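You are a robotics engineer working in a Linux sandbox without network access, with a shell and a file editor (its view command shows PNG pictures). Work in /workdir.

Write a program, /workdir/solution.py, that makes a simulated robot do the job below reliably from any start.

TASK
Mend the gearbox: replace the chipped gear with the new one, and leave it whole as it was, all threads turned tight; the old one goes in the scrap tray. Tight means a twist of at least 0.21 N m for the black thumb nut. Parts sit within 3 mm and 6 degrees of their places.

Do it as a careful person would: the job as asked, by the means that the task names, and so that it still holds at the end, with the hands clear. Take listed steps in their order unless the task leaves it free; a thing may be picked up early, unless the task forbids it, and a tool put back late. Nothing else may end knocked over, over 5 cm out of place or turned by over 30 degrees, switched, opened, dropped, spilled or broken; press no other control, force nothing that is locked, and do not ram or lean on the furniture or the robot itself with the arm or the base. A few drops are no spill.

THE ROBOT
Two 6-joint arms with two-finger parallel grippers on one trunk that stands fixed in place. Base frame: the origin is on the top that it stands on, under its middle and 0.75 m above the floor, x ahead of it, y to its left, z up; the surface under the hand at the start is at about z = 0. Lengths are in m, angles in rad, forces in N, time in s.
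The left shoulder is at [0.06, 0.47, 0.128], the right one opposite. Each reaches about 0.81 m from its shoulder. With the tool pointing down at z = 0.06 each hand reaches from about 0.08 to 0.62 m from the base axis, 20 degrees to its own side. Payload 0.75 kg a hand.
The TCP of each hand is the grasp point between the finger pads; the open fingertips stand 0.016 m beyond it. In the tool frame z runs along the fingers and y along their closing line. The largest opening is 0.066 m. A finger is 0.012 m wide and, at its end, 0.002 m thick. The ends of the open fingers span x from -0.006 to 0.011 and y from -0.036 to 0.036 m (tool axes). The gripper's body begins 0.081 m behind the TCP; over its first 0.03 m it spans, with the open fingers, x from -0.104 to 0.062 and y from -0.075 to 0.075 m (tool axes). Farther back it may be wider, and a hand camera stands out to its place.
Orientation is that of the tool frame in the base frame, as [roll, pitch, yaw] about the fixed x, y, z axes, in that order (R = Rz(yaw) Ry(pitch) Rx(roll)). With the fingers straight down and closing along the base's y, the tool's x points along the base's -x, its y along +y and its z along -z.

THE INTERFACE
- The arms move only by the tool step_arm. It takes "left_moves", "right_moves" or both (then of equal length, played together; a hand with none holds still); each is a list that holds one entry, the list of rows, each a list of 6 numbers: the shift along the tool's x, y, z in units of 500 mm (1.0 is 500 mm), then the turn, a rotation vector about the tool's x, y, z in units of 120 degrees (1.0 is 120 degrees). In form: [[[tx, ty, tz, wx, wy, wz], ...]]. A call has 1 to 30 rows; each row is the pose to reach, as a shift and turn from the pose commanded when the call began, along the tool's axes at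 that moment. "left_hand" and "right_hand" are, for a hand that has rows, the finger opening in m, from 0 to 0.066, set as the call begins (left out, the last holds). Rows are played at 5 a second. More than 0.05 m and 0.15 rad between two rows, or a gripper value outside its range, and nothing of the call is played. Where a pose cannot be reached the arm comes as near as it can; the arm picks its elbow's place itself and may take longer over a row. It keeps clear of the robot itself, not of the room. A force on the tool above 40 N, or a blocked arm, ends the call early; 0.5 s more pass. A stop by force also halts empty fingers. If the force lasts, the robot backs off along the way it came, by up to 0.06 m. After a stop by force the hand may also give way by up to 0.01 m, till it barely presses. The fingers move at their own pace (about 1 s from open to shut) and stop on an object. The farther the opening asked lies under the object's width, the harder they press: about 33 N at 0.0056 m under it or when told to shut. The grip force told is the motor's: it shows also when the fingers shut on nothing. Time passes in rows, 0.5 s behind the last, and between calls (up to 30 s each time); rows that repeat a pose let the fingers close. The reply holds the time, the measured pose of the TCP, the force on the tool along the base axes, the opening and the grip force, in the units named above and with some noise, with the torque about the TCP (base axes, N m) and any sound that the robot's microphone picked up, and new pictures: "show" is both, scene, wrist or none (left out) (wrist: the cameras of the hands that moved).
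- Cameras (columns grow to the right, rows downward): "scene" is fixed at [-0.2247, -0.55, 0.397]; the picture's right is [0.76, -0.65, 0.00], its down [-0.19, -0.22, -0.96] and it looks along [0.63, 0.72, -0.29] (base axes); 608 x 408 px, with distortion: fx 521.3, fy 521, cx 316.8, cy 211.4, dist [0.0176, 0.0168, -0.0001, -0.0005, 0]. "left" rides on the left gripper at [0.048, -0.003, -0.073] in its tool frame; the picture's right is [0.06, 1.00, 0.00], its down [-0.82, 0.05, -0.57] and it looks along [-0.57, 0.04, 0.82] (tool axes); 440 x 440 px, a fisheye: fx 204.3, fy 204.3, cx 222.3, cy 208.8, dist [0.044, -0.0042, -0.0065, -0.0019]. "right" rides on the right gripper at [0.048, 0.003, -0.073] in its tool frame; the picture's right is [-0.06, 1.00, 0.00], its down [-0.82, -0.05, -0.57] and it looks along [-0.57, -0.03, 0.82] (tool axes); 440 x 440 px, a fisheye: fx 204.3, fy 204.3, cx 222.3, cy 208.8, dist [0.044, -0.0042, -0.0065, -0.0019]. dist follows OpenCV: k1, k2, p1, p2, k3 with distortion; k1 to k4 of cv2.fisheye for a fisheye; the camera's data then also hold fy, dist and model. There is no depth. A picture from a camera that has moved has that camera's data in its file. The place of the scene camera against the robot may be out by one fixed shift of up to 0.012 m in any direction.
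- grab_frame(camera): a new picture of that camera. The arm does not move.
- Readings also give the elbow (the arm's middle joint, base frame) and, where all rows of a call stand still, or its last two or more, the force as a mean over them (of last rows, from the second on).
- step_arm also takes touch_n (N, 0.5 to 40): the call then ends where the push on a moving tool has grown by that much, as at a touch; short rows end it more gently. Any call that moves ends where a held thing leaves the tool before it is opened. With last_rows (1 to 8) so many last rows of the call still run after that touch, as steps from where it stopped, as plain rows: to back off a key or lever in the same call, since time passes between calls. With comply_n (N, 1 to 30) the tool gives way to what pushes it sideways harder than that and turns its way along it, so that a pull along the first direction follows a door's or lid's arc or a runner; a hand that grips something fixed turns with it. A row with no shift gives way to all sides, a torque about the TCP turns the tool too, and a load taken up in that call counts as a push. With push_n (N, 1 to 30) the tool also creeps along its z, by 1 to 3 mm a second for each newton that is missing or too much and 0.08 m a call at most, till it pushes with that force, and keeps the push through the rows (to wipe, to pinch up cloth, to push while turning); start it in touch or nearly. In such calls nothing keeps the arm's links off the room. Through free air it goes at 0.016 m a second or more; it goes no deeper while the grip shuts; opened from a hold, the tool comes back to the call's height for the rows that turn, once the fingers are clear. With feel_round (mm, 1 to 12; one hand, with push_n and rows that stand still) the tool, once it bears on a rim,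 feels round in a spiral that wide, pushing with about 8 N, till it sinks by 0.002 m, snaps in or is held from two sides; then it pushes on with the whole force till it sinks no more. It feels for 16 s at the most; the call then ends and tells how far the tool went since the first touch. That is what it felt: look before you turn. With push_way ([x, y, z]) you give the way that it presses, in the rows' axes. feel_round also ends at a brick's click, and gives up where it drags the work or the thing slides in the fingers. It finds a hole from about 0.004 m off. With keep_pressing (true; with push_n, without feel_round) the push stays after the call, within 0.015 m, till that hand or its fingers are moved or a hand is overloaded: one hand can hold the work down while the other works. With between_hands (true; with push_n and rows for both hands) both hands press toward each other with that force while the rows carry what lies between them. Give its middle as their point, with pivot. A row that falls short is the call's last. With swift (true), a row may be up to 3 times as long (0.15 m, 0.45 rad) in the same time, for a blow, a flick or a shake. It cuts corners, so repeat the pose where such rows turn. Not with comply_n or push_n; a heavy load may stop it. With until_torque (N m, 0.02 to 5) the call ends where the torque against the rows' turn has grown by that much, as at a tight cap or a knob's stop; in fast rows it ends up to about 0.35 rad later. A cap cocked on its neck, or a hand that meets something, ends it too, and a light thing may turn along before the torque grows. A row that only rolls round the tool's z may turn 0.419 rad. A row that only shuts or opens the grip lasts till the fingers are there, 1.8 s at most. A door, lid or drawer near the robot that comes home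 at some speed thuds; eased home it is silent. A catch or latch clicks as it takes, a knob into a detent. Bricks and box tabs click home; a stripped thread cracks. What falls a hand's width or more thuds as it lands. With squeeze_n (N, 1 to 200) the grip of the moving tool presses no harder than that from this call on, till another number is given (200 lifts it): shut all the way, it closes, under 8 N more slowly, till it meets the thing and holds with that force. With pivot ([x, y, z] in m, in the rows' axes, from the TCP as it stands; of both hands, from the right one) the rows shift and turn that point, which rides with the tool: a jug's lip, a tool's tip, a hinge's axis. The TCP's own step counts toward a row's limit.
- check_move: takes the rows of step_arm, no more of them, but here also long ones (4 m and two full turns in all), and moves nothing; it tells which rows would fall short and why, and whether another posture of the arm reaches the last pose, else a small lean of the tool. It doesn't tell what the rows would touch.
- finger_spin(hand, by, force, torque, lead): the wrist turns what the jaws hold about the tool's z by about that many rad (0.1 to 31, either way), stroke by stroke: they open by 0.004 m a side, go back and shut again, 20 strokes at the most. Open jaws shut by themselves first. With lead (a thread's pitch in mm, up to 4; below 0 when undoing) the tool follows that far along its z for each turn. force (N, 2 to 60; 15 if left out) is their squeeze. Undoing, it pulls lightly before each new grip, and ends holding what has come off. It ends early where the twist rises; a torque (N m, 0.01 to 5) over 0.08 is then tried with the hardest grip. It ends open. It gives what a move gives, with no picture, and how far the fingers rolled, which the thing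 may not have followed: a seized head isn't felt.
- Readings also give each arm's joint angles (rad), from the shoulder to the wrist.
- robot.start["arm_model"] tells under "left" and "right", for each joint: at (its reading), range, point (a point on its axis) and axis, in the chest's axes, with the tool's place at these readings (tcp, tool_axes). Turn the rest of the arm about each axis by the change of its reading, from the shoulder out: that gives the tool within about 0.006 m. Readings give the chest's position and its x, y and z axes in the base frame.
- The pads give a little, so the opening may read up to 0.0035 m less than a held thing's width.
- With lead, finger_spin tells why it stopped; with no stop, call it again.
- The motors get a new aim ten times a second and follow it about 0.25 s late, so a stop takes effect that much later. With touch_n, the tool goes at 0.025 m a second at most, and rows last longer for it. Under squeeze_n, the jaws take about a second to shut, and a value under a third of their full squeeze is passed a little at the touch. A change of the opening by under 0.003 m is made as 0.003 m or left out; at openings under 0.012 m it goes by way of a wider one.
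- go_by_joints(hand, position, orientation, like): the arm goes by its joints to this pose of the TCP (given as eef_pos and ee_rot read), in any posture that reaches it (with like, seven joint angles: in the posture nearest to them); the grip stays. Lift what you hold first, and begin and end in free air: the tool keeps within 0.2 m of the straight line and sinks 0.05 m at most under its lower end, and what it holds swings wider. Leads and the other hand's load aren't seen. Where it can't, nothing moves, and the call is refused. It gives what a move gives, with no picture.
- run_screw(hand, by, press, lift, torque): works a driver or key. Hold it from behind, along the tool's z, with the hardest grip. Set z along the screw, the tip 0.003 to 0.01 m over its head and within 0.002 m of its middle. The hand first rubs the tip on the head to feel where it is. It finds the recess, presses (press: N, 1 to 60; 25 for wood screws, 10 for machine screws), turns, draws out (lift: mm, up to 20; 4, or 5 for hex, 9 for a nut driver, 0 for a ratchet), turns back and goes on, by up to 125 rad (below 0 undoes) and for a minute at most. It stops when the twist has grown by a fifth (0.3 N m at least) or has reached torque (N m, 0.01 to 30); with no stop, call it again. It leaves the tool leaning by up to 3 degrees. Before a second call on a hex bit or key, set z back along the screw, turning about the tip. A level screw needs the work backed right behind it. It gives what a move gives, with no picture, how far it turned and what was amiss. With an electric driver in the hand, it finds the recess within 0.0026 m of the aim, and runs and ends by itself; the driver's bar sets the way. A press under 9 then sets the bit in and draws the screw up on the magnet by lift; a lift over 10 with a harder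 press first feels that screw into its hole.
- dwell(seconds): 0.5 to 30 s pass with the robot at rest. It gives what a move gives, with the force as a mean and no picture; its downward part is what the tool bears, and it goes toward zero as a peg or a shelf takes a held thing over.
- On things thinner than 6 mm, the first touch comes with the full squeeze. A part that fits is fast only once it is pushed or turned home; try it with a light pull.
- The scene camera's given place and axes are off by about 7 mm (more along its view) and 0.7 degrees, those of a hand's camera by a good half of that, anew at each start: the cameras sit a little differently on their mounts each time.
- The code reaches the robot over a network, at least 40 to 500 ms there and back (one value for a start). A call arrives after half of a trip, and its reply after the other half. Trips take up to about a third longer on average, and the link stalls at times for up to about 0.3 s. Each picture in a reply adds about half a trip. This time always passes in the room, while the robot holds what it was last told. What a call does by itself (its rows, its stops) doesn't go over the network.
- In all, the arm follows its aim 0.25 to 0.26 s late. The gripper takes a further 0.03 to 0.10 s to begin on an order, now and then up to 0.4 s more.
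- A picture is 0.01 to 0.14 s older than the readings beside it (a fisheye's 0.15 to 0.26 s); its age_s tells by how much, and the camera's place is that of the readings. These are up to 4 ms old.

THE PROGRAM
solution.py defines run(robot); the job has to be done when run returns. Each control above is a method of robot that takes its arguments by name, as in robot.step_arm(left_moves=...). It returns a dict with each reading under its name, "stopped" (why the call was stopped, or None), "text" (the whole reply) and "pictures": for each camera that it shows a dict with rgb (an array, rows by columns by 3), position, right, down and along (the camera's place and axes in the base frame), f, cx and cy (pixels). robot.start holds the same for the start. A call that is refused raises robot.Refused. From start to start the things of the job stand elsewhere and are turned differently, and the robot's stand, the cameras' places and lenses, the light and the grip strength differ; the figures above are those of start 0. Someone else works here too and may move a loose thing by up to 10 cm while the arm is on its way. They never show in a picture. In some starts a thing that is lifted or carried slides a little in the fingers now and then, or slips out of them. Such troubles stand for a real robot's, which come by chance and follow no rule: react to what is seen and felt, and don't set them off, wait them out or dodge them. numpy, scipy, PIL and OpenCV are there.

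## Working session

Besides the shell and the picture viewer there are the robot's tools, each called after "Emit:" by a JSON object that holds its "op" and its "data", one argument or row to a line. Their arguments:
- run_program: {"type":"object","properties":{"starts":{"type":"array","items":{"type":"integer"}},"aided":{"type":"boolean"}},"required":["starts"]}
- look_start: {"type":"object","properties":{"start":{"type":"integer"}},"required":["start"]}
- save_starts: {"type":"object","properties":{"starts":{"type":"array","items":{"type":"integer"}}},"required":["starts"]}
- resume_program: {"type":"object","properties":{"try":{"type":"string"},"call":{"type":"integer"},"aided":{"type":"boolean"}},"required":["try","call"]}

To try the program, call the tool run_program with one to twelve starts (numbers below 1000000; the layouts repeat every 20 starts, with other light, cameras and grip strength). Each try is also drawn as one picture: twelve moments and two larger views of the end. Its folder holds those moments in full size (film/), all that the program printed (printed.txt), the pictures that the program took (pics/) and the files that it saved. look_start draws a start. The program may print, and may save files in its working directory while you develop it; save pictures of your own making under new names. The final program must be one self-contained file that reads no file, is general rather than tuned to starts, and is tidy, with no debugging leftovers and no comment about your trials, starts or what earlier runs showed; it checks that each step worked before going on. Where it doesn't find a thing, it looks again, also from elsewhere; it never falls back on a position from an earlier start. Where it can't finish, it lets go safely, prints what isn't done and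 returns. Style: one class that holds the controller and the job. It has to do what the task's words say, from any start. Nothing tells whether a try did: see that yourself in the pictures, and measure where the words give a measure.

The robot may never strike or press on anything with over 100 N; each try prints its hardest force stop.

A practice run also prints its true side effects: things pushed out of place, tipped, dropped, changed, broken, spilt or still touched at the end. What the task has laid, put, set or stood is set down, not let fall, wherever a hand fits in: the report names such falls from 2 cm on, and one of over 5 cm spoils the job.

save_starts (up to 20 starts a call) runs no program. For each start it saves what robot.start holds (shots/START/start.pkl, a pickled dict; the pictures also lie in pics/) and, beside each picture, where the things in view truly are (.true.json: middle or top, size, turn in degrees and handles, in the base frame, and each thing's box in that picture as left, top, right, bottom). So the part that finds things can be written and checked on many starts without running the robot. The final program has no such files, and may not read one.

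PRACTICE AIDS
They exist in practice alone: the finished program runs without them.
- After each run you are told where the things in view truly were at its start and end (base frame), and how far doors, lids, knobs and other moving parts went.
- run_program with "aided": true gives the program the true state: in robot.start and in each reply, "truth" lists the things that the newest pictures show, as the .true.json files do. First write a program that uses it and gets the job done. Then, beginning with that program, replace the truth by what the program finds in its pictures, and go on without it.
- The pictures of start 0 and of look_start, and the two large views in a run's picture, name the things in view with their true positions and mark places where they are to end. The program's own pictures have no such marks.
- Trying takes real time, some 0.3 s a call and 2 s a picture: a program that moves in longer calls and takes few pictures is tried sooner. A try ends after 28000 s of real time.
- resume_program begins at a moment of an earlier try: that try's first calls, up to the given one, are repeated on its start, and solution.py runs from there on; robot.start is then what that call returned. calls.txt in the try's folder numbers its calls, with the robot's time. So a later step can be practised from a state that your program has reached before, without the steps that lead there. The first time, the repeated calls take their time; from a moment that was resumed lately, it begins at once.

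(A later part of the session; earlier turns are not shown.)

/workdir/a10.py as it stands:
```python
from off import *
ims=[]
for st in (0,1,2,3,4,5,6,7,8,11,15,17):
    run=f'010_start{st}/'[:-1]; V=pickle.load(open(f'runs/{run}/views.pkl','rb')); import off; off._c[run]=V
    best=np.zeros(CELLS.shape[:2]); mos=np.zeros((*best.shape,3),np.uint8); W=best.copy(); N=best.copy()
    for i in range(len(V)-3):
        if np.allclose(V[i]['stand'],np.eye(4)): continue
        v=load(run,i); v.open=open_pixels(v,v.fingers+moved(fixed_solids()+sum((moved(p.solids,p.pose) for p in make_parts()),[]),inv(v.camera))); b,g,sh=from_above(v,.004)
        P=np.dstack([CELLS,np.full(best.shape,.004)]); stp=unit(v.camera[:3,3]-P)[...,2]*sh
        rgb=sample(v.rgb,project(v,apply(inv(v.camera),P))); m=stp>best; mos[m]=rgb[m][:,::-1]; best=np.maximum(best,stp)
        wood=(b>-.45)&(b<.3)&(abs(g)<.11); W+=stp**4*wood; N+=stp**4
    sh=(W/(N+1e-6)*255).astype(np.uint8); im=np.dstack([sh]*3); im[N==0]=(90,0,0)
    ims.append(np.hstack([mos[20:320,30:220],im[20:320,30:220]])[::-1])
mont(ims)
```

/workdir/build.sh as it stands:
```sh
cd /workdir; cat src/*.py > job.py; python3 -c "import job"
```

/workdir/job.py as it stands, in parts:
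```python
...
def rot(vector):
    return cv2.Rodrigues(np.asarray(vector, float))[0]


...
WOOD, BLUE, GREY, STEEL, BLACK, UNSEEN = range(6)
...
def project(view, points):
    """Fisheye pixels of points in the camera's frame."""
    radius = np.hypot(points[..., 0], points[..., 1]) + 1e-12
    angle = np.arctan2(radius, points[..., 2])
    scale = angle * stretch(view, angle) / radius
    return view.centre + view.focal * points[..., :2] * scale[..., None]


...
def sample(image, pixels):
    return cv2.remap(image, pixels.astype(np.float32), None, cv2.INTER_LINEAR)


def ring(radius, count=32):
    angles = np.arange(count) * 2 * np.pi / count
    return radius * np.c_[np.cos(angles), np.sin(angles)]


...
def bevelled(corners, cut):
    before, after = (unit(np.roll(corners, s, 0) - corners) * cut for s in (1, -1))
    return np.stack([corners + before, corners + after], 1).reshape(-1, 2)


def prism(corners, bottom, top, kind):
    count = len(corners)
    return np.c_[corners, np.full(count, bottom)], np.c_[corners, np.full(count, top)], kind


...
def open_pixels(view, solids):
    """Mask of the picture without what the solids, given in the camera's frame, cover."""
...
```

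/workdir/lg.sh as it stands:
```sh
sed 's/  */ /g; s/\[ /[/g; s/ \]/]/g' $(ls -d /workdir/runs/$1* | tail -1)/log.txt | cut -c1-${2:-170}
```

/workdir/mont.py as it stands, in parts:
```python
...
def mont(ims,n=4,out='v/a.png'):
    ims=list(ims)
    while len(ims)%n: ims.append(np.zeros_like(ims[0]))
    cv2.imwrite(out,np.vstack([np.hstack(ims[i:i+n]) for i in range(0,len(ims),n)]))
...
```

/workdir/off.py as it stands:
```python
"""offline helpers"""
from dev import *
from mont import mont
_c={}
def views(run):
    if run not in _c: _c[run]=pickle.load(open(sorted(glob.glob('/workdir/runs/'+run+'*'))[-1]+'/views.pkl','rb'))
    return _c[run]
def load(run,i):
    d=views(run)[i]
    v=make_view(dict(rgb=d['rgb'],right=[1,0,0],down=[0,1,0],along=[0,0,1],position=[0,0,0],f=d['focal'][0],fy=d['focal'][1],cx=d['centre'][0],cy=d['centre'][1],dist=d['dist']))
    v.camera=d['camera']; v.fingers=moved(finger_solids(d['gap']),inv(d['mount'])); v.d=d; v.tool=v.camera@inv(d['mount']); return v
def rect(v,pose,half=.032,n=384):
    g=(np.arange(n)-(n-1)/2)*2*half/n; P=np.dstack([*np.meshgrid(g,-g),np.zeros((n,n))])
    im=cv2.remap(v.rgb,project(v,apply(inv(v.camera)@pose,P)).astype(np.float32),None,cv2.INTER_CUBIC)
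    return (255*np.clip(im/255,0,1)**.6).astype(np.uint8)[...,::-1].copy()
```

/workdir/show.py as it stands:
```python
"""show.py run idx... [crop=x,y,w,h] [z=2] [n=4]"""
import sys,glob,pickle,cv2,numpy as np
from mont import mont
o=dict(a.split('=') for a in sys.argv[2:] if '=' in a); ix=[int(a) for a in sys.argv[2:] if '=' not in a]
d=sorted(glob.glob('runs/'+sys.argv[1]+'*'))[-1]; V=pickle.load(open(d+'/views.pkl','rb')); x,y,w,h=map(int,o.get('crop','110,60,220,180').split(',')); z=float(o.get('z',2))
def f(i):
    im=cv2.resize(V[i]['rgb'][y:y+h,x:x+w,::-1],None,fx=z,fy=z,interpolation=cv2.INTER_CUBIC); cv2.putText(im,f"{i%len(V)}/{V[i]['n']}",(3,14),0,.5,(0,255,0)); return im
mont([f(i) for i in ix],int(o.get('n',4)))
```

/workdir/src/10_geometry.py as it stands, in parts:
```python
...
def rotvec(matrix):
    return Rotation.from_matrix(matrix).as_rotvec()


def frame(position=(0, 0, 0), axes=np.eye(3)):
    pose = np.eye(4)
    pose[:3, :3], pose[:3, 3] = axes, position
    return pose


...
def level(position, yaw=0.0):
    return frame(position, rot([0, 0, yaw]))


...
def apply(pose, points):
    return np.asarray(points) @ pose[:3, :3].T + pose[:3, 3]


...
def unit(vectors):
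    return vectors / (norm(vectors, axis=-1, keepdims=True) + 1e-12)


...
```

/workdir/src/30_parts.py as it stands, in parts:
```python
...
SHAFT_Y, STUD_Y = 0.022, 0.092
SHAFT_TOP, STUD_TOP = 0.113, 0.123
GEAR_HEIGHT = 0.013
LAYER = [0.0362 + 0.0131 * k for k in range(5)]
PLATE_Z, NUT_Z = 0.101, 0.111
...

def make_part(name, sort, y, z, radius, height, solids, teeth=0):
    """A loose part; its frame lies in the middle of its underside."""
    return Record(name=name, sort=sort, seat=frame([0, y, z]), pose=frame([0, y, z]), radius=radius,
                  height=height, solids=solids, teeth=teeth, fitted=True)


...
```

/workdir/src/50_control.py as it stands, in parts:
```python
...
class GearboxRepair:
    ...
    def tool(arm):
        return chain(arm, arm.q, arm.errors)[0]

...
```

View /workdir/v/a.png

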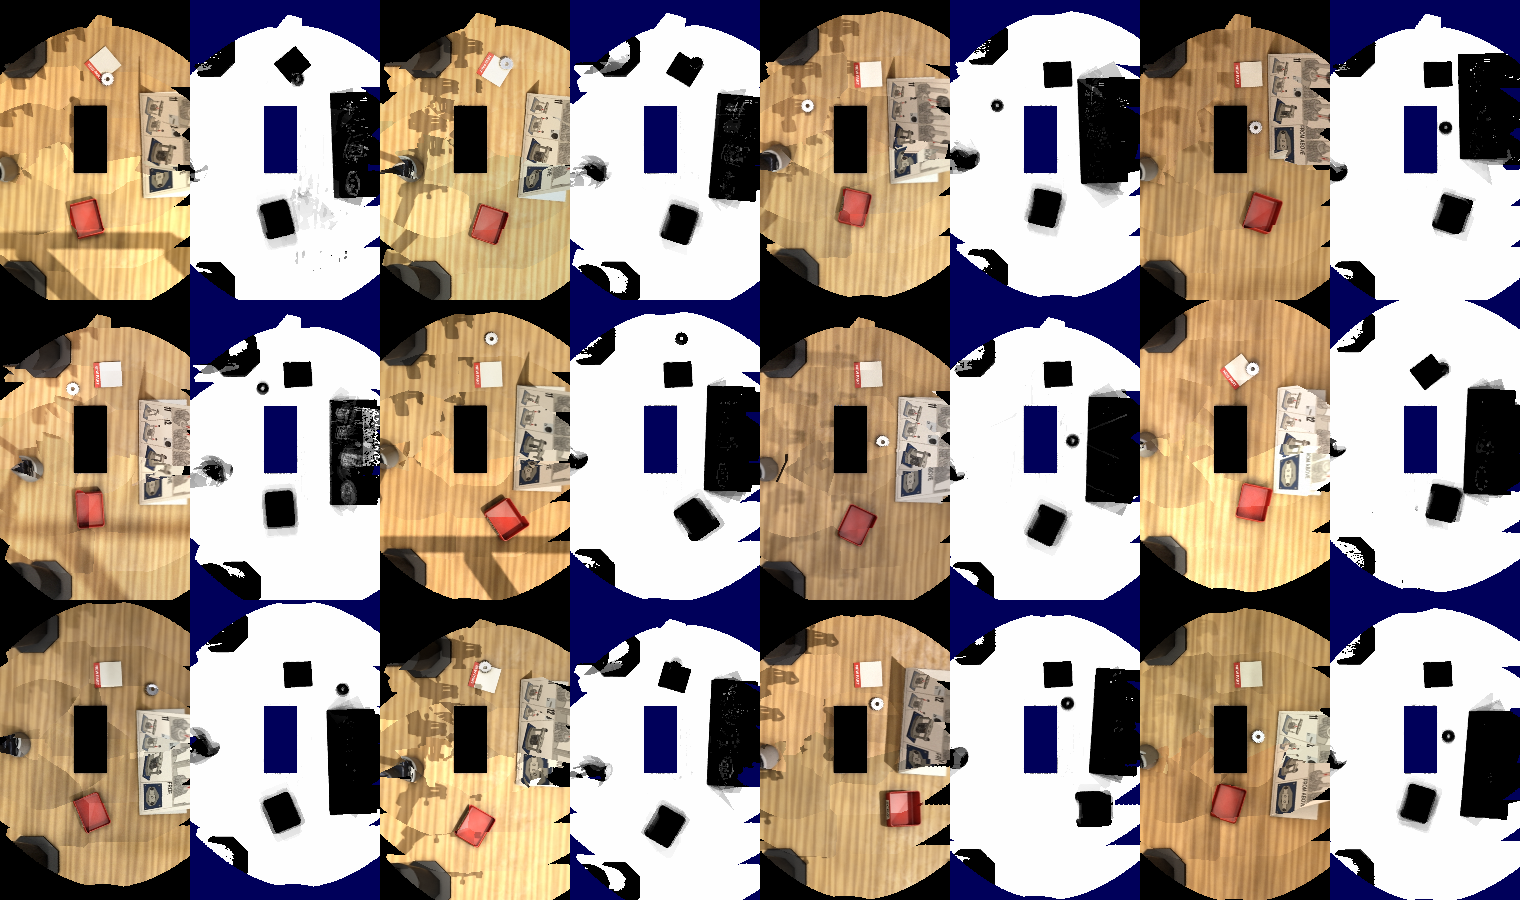

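```bash
cd /workdir
python3 - <<'EOF'
p='/workdir/src/30_parts.py'; s=open(p).read()
s=s[:s.index('def make_part(')]+'''def circle_marks(radius, z, count, y=0.0):
    """Marks are points on a part's upper edges, each followed by its edge's direction."""
    around = ring(1, count)
    return np.c_[radius * around + [0, y], np.full(count, z), -around[:, 1], around[:, 0], np.zeros(count)]


def line_marks(begin, end, z, count):
    points = np.linspace([*begin, z], [*end, z], count)
    return np.c_[points, np.tile(unit(points[-1] - points[0]), (count, 1))]


def make_part(name, sort, y, z, radius, height, solids, marks, teeth=0):
    """A loose part; its frame lies in the middle of its underside."""
    return Record(name=name, sort=sort, seat=frame([0, y, z]), pose=frame([0, y, z]), radius=radius,
                  height=height, solids=solids, marks=np.vstack(marks), teeth=teeth, fitted=True)


def make_gear(name, teeth, side, layer, hub=False):
    """A gear of module 2 mm, with a tooth on its x axis."""
    pitch = 0.001 * teeth
    solids = [prism(ring(pitch + 0.002), 0, GEAR_HEIGHT, UNSEEN)]
    tooth = np.vstack([line_marks([pitch - 0.0013, 0.00105 * s], [pitch + 0.0003, 0.00055 * s],
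                                  GEAR_HEIGHT, 2) for s in (-1, 1)]
                      + [circle_marks(pitch - 0.0025, GEAR_HEIGHT, 2 * teeth)[1]])
    marks = [(tooth.reshape(-1, 3) @ rot([0, 0, 2 * np.pi * k / teeth])).reshape(-1, 6)
             for k in range(teeth)]
    marks.append(circle_marks(0.0082, 0.025 if hub else GEAR_HEIGHT, 48))
    if hub:
        solids.append(prism(ring(0.0135), GEAR_HEIGHT, 0.025, UNSEEN))
        marks.append(circle_marks(0.0133, 0.025, 36))
    return make_part(name, "gear", side * SHAFT_Y, LAYER[layer], pitch + 0.002, GEAR_HEIGHT,
                     solids, marks, teeth)


def make_nut(name, side):
    solids = [prism(ring(0.0136), 0.0064, 0.0144, BLACK), prism(ring(0.008), 0, 0.0064, UNSEEN)]
    marks = [circle_marks(0.0134, 0.0144, 48), circle_marks(0.0042, 0.0144, 24)]
    return make_part(name, "nut", side * STUD_Y, NUT_Z, 0.0137, 0.0144, solids, marks)


def make_plate():
    solids = [prism(bevelled(oblong(x, y), 0.004), 0, 0.01, STEEL)
              for x, y in ((0.0232, 0.0452), (0.0151, 0.1079))]
    edges = np.array([[[23, 2], [23, 41]], [[15, 48], [15, 104]], [[2, 108], [11, 108]]]) / 1000
    marks = [line_marks(*(edge * signs), 0.01, count)
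             for signs in oblong(1, 1) for edge, count in zip(edges, (8, 10, 5))]
    marks += [circle_marks(radius, 0.01, count, side * y) for side in (-1, 1)
              for radius, count, y in ((0.0078, 28, SHAFT_Y), (0.0045, 14, STUD_Y))]
    return make_part("end plate", "plate", 0, PLATE_Z, 0.0233, 0.01, solids, marks)


def make_collar():
    return make_part("bronze collar", "collar", -SHAFT_Y, LAYER[4], 0.013, 0.012,
                     [prism(ring(0.013), 0, 0.012, UNSEEN)],
                     [circle_marks(0.0125, 0.012, 40), circle_marks(0.008, 0.012, 32)])


def make_parts():
    """The parts in the order in which they come off, the chipped gear last."""
    return [make_nut("left thumb nut", 1), make_nut("right thumb nut", -1),
            make_plate(), make_collar(),
            make_gear("hub gear", 25, 1, 3, hub=True),
            make_gear("nineteen-tooth gear", 19, -1, 3),
            make_gear("left twenty-two-tooth gear", 22, 1, 2),
            make_gear("right twenty-two-tooth gear", 22, -1, 2),
            make_gear("chipped gear", 25, -1, 1)]


# ---------------------------------------------------------------- finding loose parts
# The shiny parts turn from white to black in the hand's shadow, so they are matched by the
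# direction of their edges alone, as a complex number with twice the edge's angle.


def edge_fields(view):
    """The picture's edge directions, once blurred and once sharp."""
    logs = np.log(cv2.GaussianBlur(view.rgb, (0, 0), 0.6) + 12)
    logs += 1.5 * (logs - logs.mean(2, keepdims=True))
    dx, dy = (cv2.Scharr(logs, -1, 1 - k, k) / 32 for k in (0, 1))
    energy = (dx * dx + dy * dy).sum(2)
    scale = open_pixels(view, view.fingers) / (energy + cv2.GaussianBlur(energy, (0, 0), 1.5) + 0.006)
    sharp = np.dstack([(dy * dy - dx * dx).sum(2), (-2 * dx * dy).sum(2)]) * 1.5 * scale[..., None]
    return cv2.GaussianBlur(sharp, (0, 0), 1.8), sharp


def mark_pixels(view, marks, poses):
    """Pixels and doubled directions of the marks for each of many poses."""
    poses = (inv(view.camera) @ poses).astype(np.float32)
    points = np.vstack([marks[:, :3], marks[:, :3] + 5e-4 * marks[:, 3:]]).astype(np.float32)
    pixels = project(view, points @ poses[:, :3, :3].transpose(0, 2, 1) + poses[:, None, :3, 3])
    pixels, ahead = np.split(pixels, 2, axis=1)
    x, y = np.moveaxis(unit(ahead - pixels), -1, 0)
    return pixels, np.dstack([x * x - y * y, 2 * x * y])


def edge_scores(view, field, marks, poses):
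    scores = []
    for batch in np.array_split(poses, len(poses) // 2000 + 1):
        pixels, directions = mark_pixels(view, marks, batch)
        scores.append((sample(field, pixels) * directions).sum(2).mean(1))
    return np.concatenate(scores)


def varied(part, pose, steps, axes=np.eye(3)):
    """The pose shifted, and turned about the part's top, by each step along the given axes."""
    top = apply(pose, [0, 0, part.height])
    turns = Rotation.from_rotvec(steps[:, 3:] @ axes.T).as_matrix()
    moves = np.tile(np.eye(4), (len(steps), 1, 1))
    moves[:, :3, :3], moves[:, :3, 3] = turns, top - turns @ top + steps[:, :3] @ axes.T
    return moves @ pose


def match(view, part, guess, spread, axes=np.eye(3)):
    """The part's best pose within about the spread of the guess, and its score up to 1."""
    random = np.random.default_rng(0)
    spread = np.array(spread) * [1, 1, 1, 1, 1, 1 if part.sort == "plate" or part.teeth else 1e-6]
    mean, scatter = np.zeros(6), np.diag(spread)
    for field in view.fields:
        if part.teeth:
            phases = np.array([level([0, 0, 0], turn / part.teeth) for turn in np.arange(-3, 3.1, 0.4)])
            poses = varied(part, guess, mean[None], axes) @ phases
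            guess = guess @ phases[edge_scores(view, field, part.marks, poses).argmax()]
        for _ in range(8):
            steps = mean + random.normal(size=(400, len(scatter))) @ scatter
            scores = edge_scores(view, field, part.marks, varied(part, guess, steps, axes))
            best = steps[np.argsort(0.002 * ((steps / spread) ** 2).sum(1) - scores)[:40]]
            mean, scatter = best.mean(0), (best - mean) / np.sqrt(40)
        scatter = np.diag(np.minimum(spread, [0.0007] * 3 + [0.04, 0.04, 0.02]))
    pose = varied(part, guess, mean[None], axes)
    shown = sample(open_pixels(view, view.fingers), mark_pixels(view, part.marks, pose)[0]).mean()
    return Record(pose=pose[0], score=edge_scores(view, field, part.marks, pose)[0] / max(shown, 0.6))


'''
s=s.replace("GEAR_HEIGHT = 0.013","GEAR_HEIGHT = 0.0128")
open(p,'w').write(s)
p='/workdir/off.py'; s=open(p).read()
s=s.replace("sorted(glob.glob('/workdir/runs/'+run+'*'))[-1]","sorted(glob.glob('/workdir/runs/'+run+'*'))[0]").replace("v.tool=v.camera@inv(d['mount']); return v","v.tool=v.camera@inv(d['mount']); v.fields=edge_fields(v); return v")
s+='''def truth(v,name,near=None,g=None):
    nm='black thumb nut' if 'nut' in name else name.replace('left ','').replace('right ',''); g=v.d.get('g') if g is None else g
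    c=[t for t in v.d['truth'] or [] if t['name']==nm and 'centre' in t]
    if not c: return None
    t=dict(min(c,key=lambda t:0 if near is None else norm(np.array(t['centre'])-g-near))); t['c']=np.array(t['centre'])-g; return t
def over(v,part,pose,size=256,half=None,text=''):
    px=mark_pixels(v,part.marks,pose[None])[0][0]; c=(px.max(0)+px.min(0))/2; half=half or max(np.ptp(px,axis=0))*.7; k=size/2/half
    im=cv2.warpAffine(v.rgb,np.array([[k,0,size/2-k*c[0]],[0,k,size/2-k*c[1]]]),(size,size),flags=cv2.INTER_CUBIC); im=(255*np.clip(im/255,0,1)**.7).astype(np.uint8)[...,::-1].copy()
    for p in (px-c)*k+size/2: cv2.circle(im,tuple(int(x) for x in p*8),7,(0,255,0),-1,cv2.LINE_AA,3)
    cv2.putText(im,text,(2,12),0,.42,(255,0,255)); return im
'''
open(p,'w').write(s)
EOF
sed -i "s/sorted(glob.glob('runs\/'+sys.argv\[1\]+'\*'))\[-1\]/sorted(glob.glob('runs\/'+sys.argv[1]+'*'))[0]/" show.py; sed -i 's/| tail -1)/| head -1)/' lg.sh
sh build.sh; cat > a11.py <<'EOF'
from off import *
P=make_parts(); g=np.array([.29,.02,0]); ims=[]; rng=np.random.default_rng(1)
for run,i,k in [('006',2,0),('006',3,0),('006',4,0),('006',7,1),('006',8,1),('006',9,1),('006',11,2),('006',12,2),('006',13,2),('006',14,2),('006',17,3),('006',18,3),('006',19,3),('006',22,4),('006',23,4),('006',24,4),('007',5,5),('007',6,5),('008',-1,5),('008',-2,5),('006',25,5),('006',25,6),('006',20,4),('006',15,3)]:
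    v=load(run,i); p=P[k]; pose=v.d['parts'][k][1]; held=v.d['held']
    if not held and pose[2,3]<.02: pose=level(pose[:3,3]*[1,1,0],rotvec(pose[:3,:3])[2])
    if held: pose=v.tool@v.d['grip']
    sp,ax=([.003,.0006,.002,.015,.1,.02],v.tool[:3,:3]) if held else ([.004,.004,.0008,.005,.005,.04],np.eye(3))
    t0=time.time(); R=[match(v,p,varied(p,pose,rng.normal(size=(1,6))*sp*(j>0)*.8,ax)[0],sp,ax) for j in range(6)]; r=R[0]; t=truth(v,p.name,pose[:3,3],g)
    print(run,i,p.name[:10],bool(held),'sc',[round(float(x.score),2) for x in R],'d',(r.pose-pose)[:3,3]*1e3,'sd',np.std([x.pose[:3,3] for x in R],0)*1e3,'tilt',np.degrees(r.pose[:2,2]),t['tilt'],'err',(r.pose[:3,3]-[*t['c'][:2],t['foot_top_z'][0]])*1e3)
    ims.append(over(v,p,r.pose,text=f'{run} {i} {r.score:.2f}'))
print((time.time()-t0)/6); mont(ims,6)
EOF
python3 a11.py | sed 's/  */ /g'
```

```text
006 2 left thumb True sc [0.62, 0.62, 0.62, 0.62, 0.62, 0.63] d [ 0.7 1.1 -2. ] sd [0.1 0.2 0.2] tilt [-0. -1.3] 1 err [ 0.9 1.2 -2.7]
006 3 left thumb True sc [0.83, 0.84, 0.84, 0.83, 0.84, 0.84] d [ 0.2 -1.5 -1.8] sd [0.1 0.4 0.4] tilt [0. 0.3] 1 err [-0.4 -2.6 -1.8]
006 4 left thumb False sc [0.77, 0.78, 0.77, 0.78, 0.77, 0.77] d [ 0.1 -0.3 -1.8] sd [0.1 0.1 0.2] tilt [-0. -0.1] 0 err [-0.6 -1.2 -1.8]
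006 7 right thum True sc [0.65, 0.65, 0.63, 0.65, 0.64, 0.65] d [-0.1 0.1 -1.1] sd [0.6 0.1 0.7] tilt [-2.2 0.4] 2 err [-0.8 0.4 -1.1]
006 8 right thum True sc [0.78, 0.78, 0.78, 0.78, 0.78, 0.77] d [ 0.1 1.6 -2.3] sd [0. 0.6 0.6] tilt [0.2 0.4] 2 err [-1.2 3.5 -2.4]
006 9 right thum False sc [0.76, 0.77, 0.76, 0.76, 0.77, 0.76] d [-0.5 0.6 -1.4] sd [0.1 0.2 0.4] tilt [0. 0.] 0 err [-0.5 1.6 -1.4]
006 11 end plate False sc [0.68, 0.67, 0.68, 0.68, 0.68, 0.68] d [-0.1 0.9 0.2] sd [0. 0.1 0. ] tilt [ 0.1 -0. ] 0 err [-0.1 0.9 0.2]
006 12 end plate True sc [0.78, 0.78, 0.78, 0.77, 0.78, 0.78] d [-0.1 0.6 -0.1] sd [0.1 0. 0.1] tilt [ 0.3 -0.3] 0 err [-0.2 0.1 -0. ]
006 13 end plate True sc [0.86, 0.86, 0.86, 0.85, 0.86, 0.86] d [-0. 0.6 -0. ] sd [0. 0. 0.] tilt [-0.3 0.9] 1 err [-0.8 -0.9 0.6]
006 14 end plate False sc [0.91, 0.91, 0.91, 0.91, 0.91, 0.91] d [-3.1 1.2 -1.2] sd [0. 0. 0.1] tilt [-0. 0.2] 0 err [-0.6 -1.5 -1.2]
006 17 bronze col True sc [0.76, 0.76, 0.74, 0.75, 0.76, 0.77] d [ 0.1 -2. -1.9] sd [0.1 0.2 0.3] tilt [0.9 5.4] 0 err [ 0.8 -1.6 -1.8]
006 18 bronze col True sc [0.78, 0.79, 0.78, 0.78, 0.78, 0.78] d [-0.4 -0.3 0.2] sd [0.1 0.4 0.5] tilt [1. 2.4] 1 err [-1.4 -1.5 -1.4]
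006 19 bronze col False sc [0.77, 0.77, 0.78, 0.77, 0.77, 0.77] d [-0.2 0. -0.4] sd [0.1 0.1 0.1] tilt [ 0. -0.] 0 err [-0.9 -0.7 -0.4]
006 22 hub gear True sc [0.55, 0.55, 0.55, 0.55, 0.55, 0.55] d [ 0. -0.3 -0.3] sd [0. 0. 0.] tilt [-0.2 -0.4] 1 err [ 0.5 0. -0.4]
006 23 hub gear True sc [0.63, 0.62, 0.62, 0.62, 0.63, 0.63] d [-0. -0.1 -0.1] sd [0. 0.1 0.1] tilt [0.4 1.3] 1 err [-0.9 -1.7 0. ]
006 24 hub gear False sc [0.72, 0.72, 0.71, 0.72, 0.71, 0.71] d [ 0.1 0.6 -0.6] sd [0. 0.1 0.1] tilt [-0. 0.] 0 err [-0.9 -1.2 -0.6]
007 5 nineteen-t True sc [0.68, 0.68, 0.2, 0.67, 0.68, 0.68] d [ 0.3 -1.1 -1.2] sd [0.3 0.2 2.6] tilt [-0.4 -0.2] 1 err [ 0.6 -0.5 -0.6]
007 6 nineteen-t True sc [0.67, 0.67, 0.67, 0.67, 0.67, 0.67] d [ 0.2 -1. -0.7] sd [0.1 0.1 0.1] tilt [0.1 0. ] 1 err [ 0.4 -0.2 -0.4]
008 -1 nineteen-t True sc [0.69, 0.69, 0.69, 0.32, 0.69, 0.69] d [ 0.1 -1.2 0.3] sd [0.1 1.5 0.4] tilt [-0.3 -4.4] 5 err [ 0.3 -0.8 1. ]
008 -2 nineteen-t True sc [0.71, 0.7, 0.71, 0.71, 0.7, 0.71] d [ 0.1 -1.6 0.4] sd [0. 0.1 0.1] tilt [0.1 0. ] 1 err [-0.2 -0.8 -0.2]
006 25 nineteen-t False sc [0.47, 0.17, 0.46, 0.47, 0.17, 0.17] d [0.2 0. 0. ] sd [0.3 1.7 0.4] tilt [-0. 0.1] 0 err [ 0.2 0. -0.5]
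006 25 left twent False sc [0.52, 0.29, 0.52, 0.52, 0.52, 0.52] d [ 0.6 0.1 -0.1] sd [1.2 0.2 0.6] tilt [-0. -0.] 0 err [0.6 0.1 0.3]
006 20 hub gear False sc [0.51, 0.51, 0.5, 0.5, 0.51, 0.51] d [ 0.3 -0.3 0.1] sd [0. 0. 0.1] tilt [-0. -0.] 0 err [ 0.3 -0.3 -0.4]
006 15 bronze col False sc [0.48, 0.49, 0.48, 0.49, 0.48, 0.5] d [0.3 0.3 1.8] sd [0. 0.1 0.2] tilt [-0.1 0.1] 0 err [0.3 0.3 1.4]
0.06294210751851399
```

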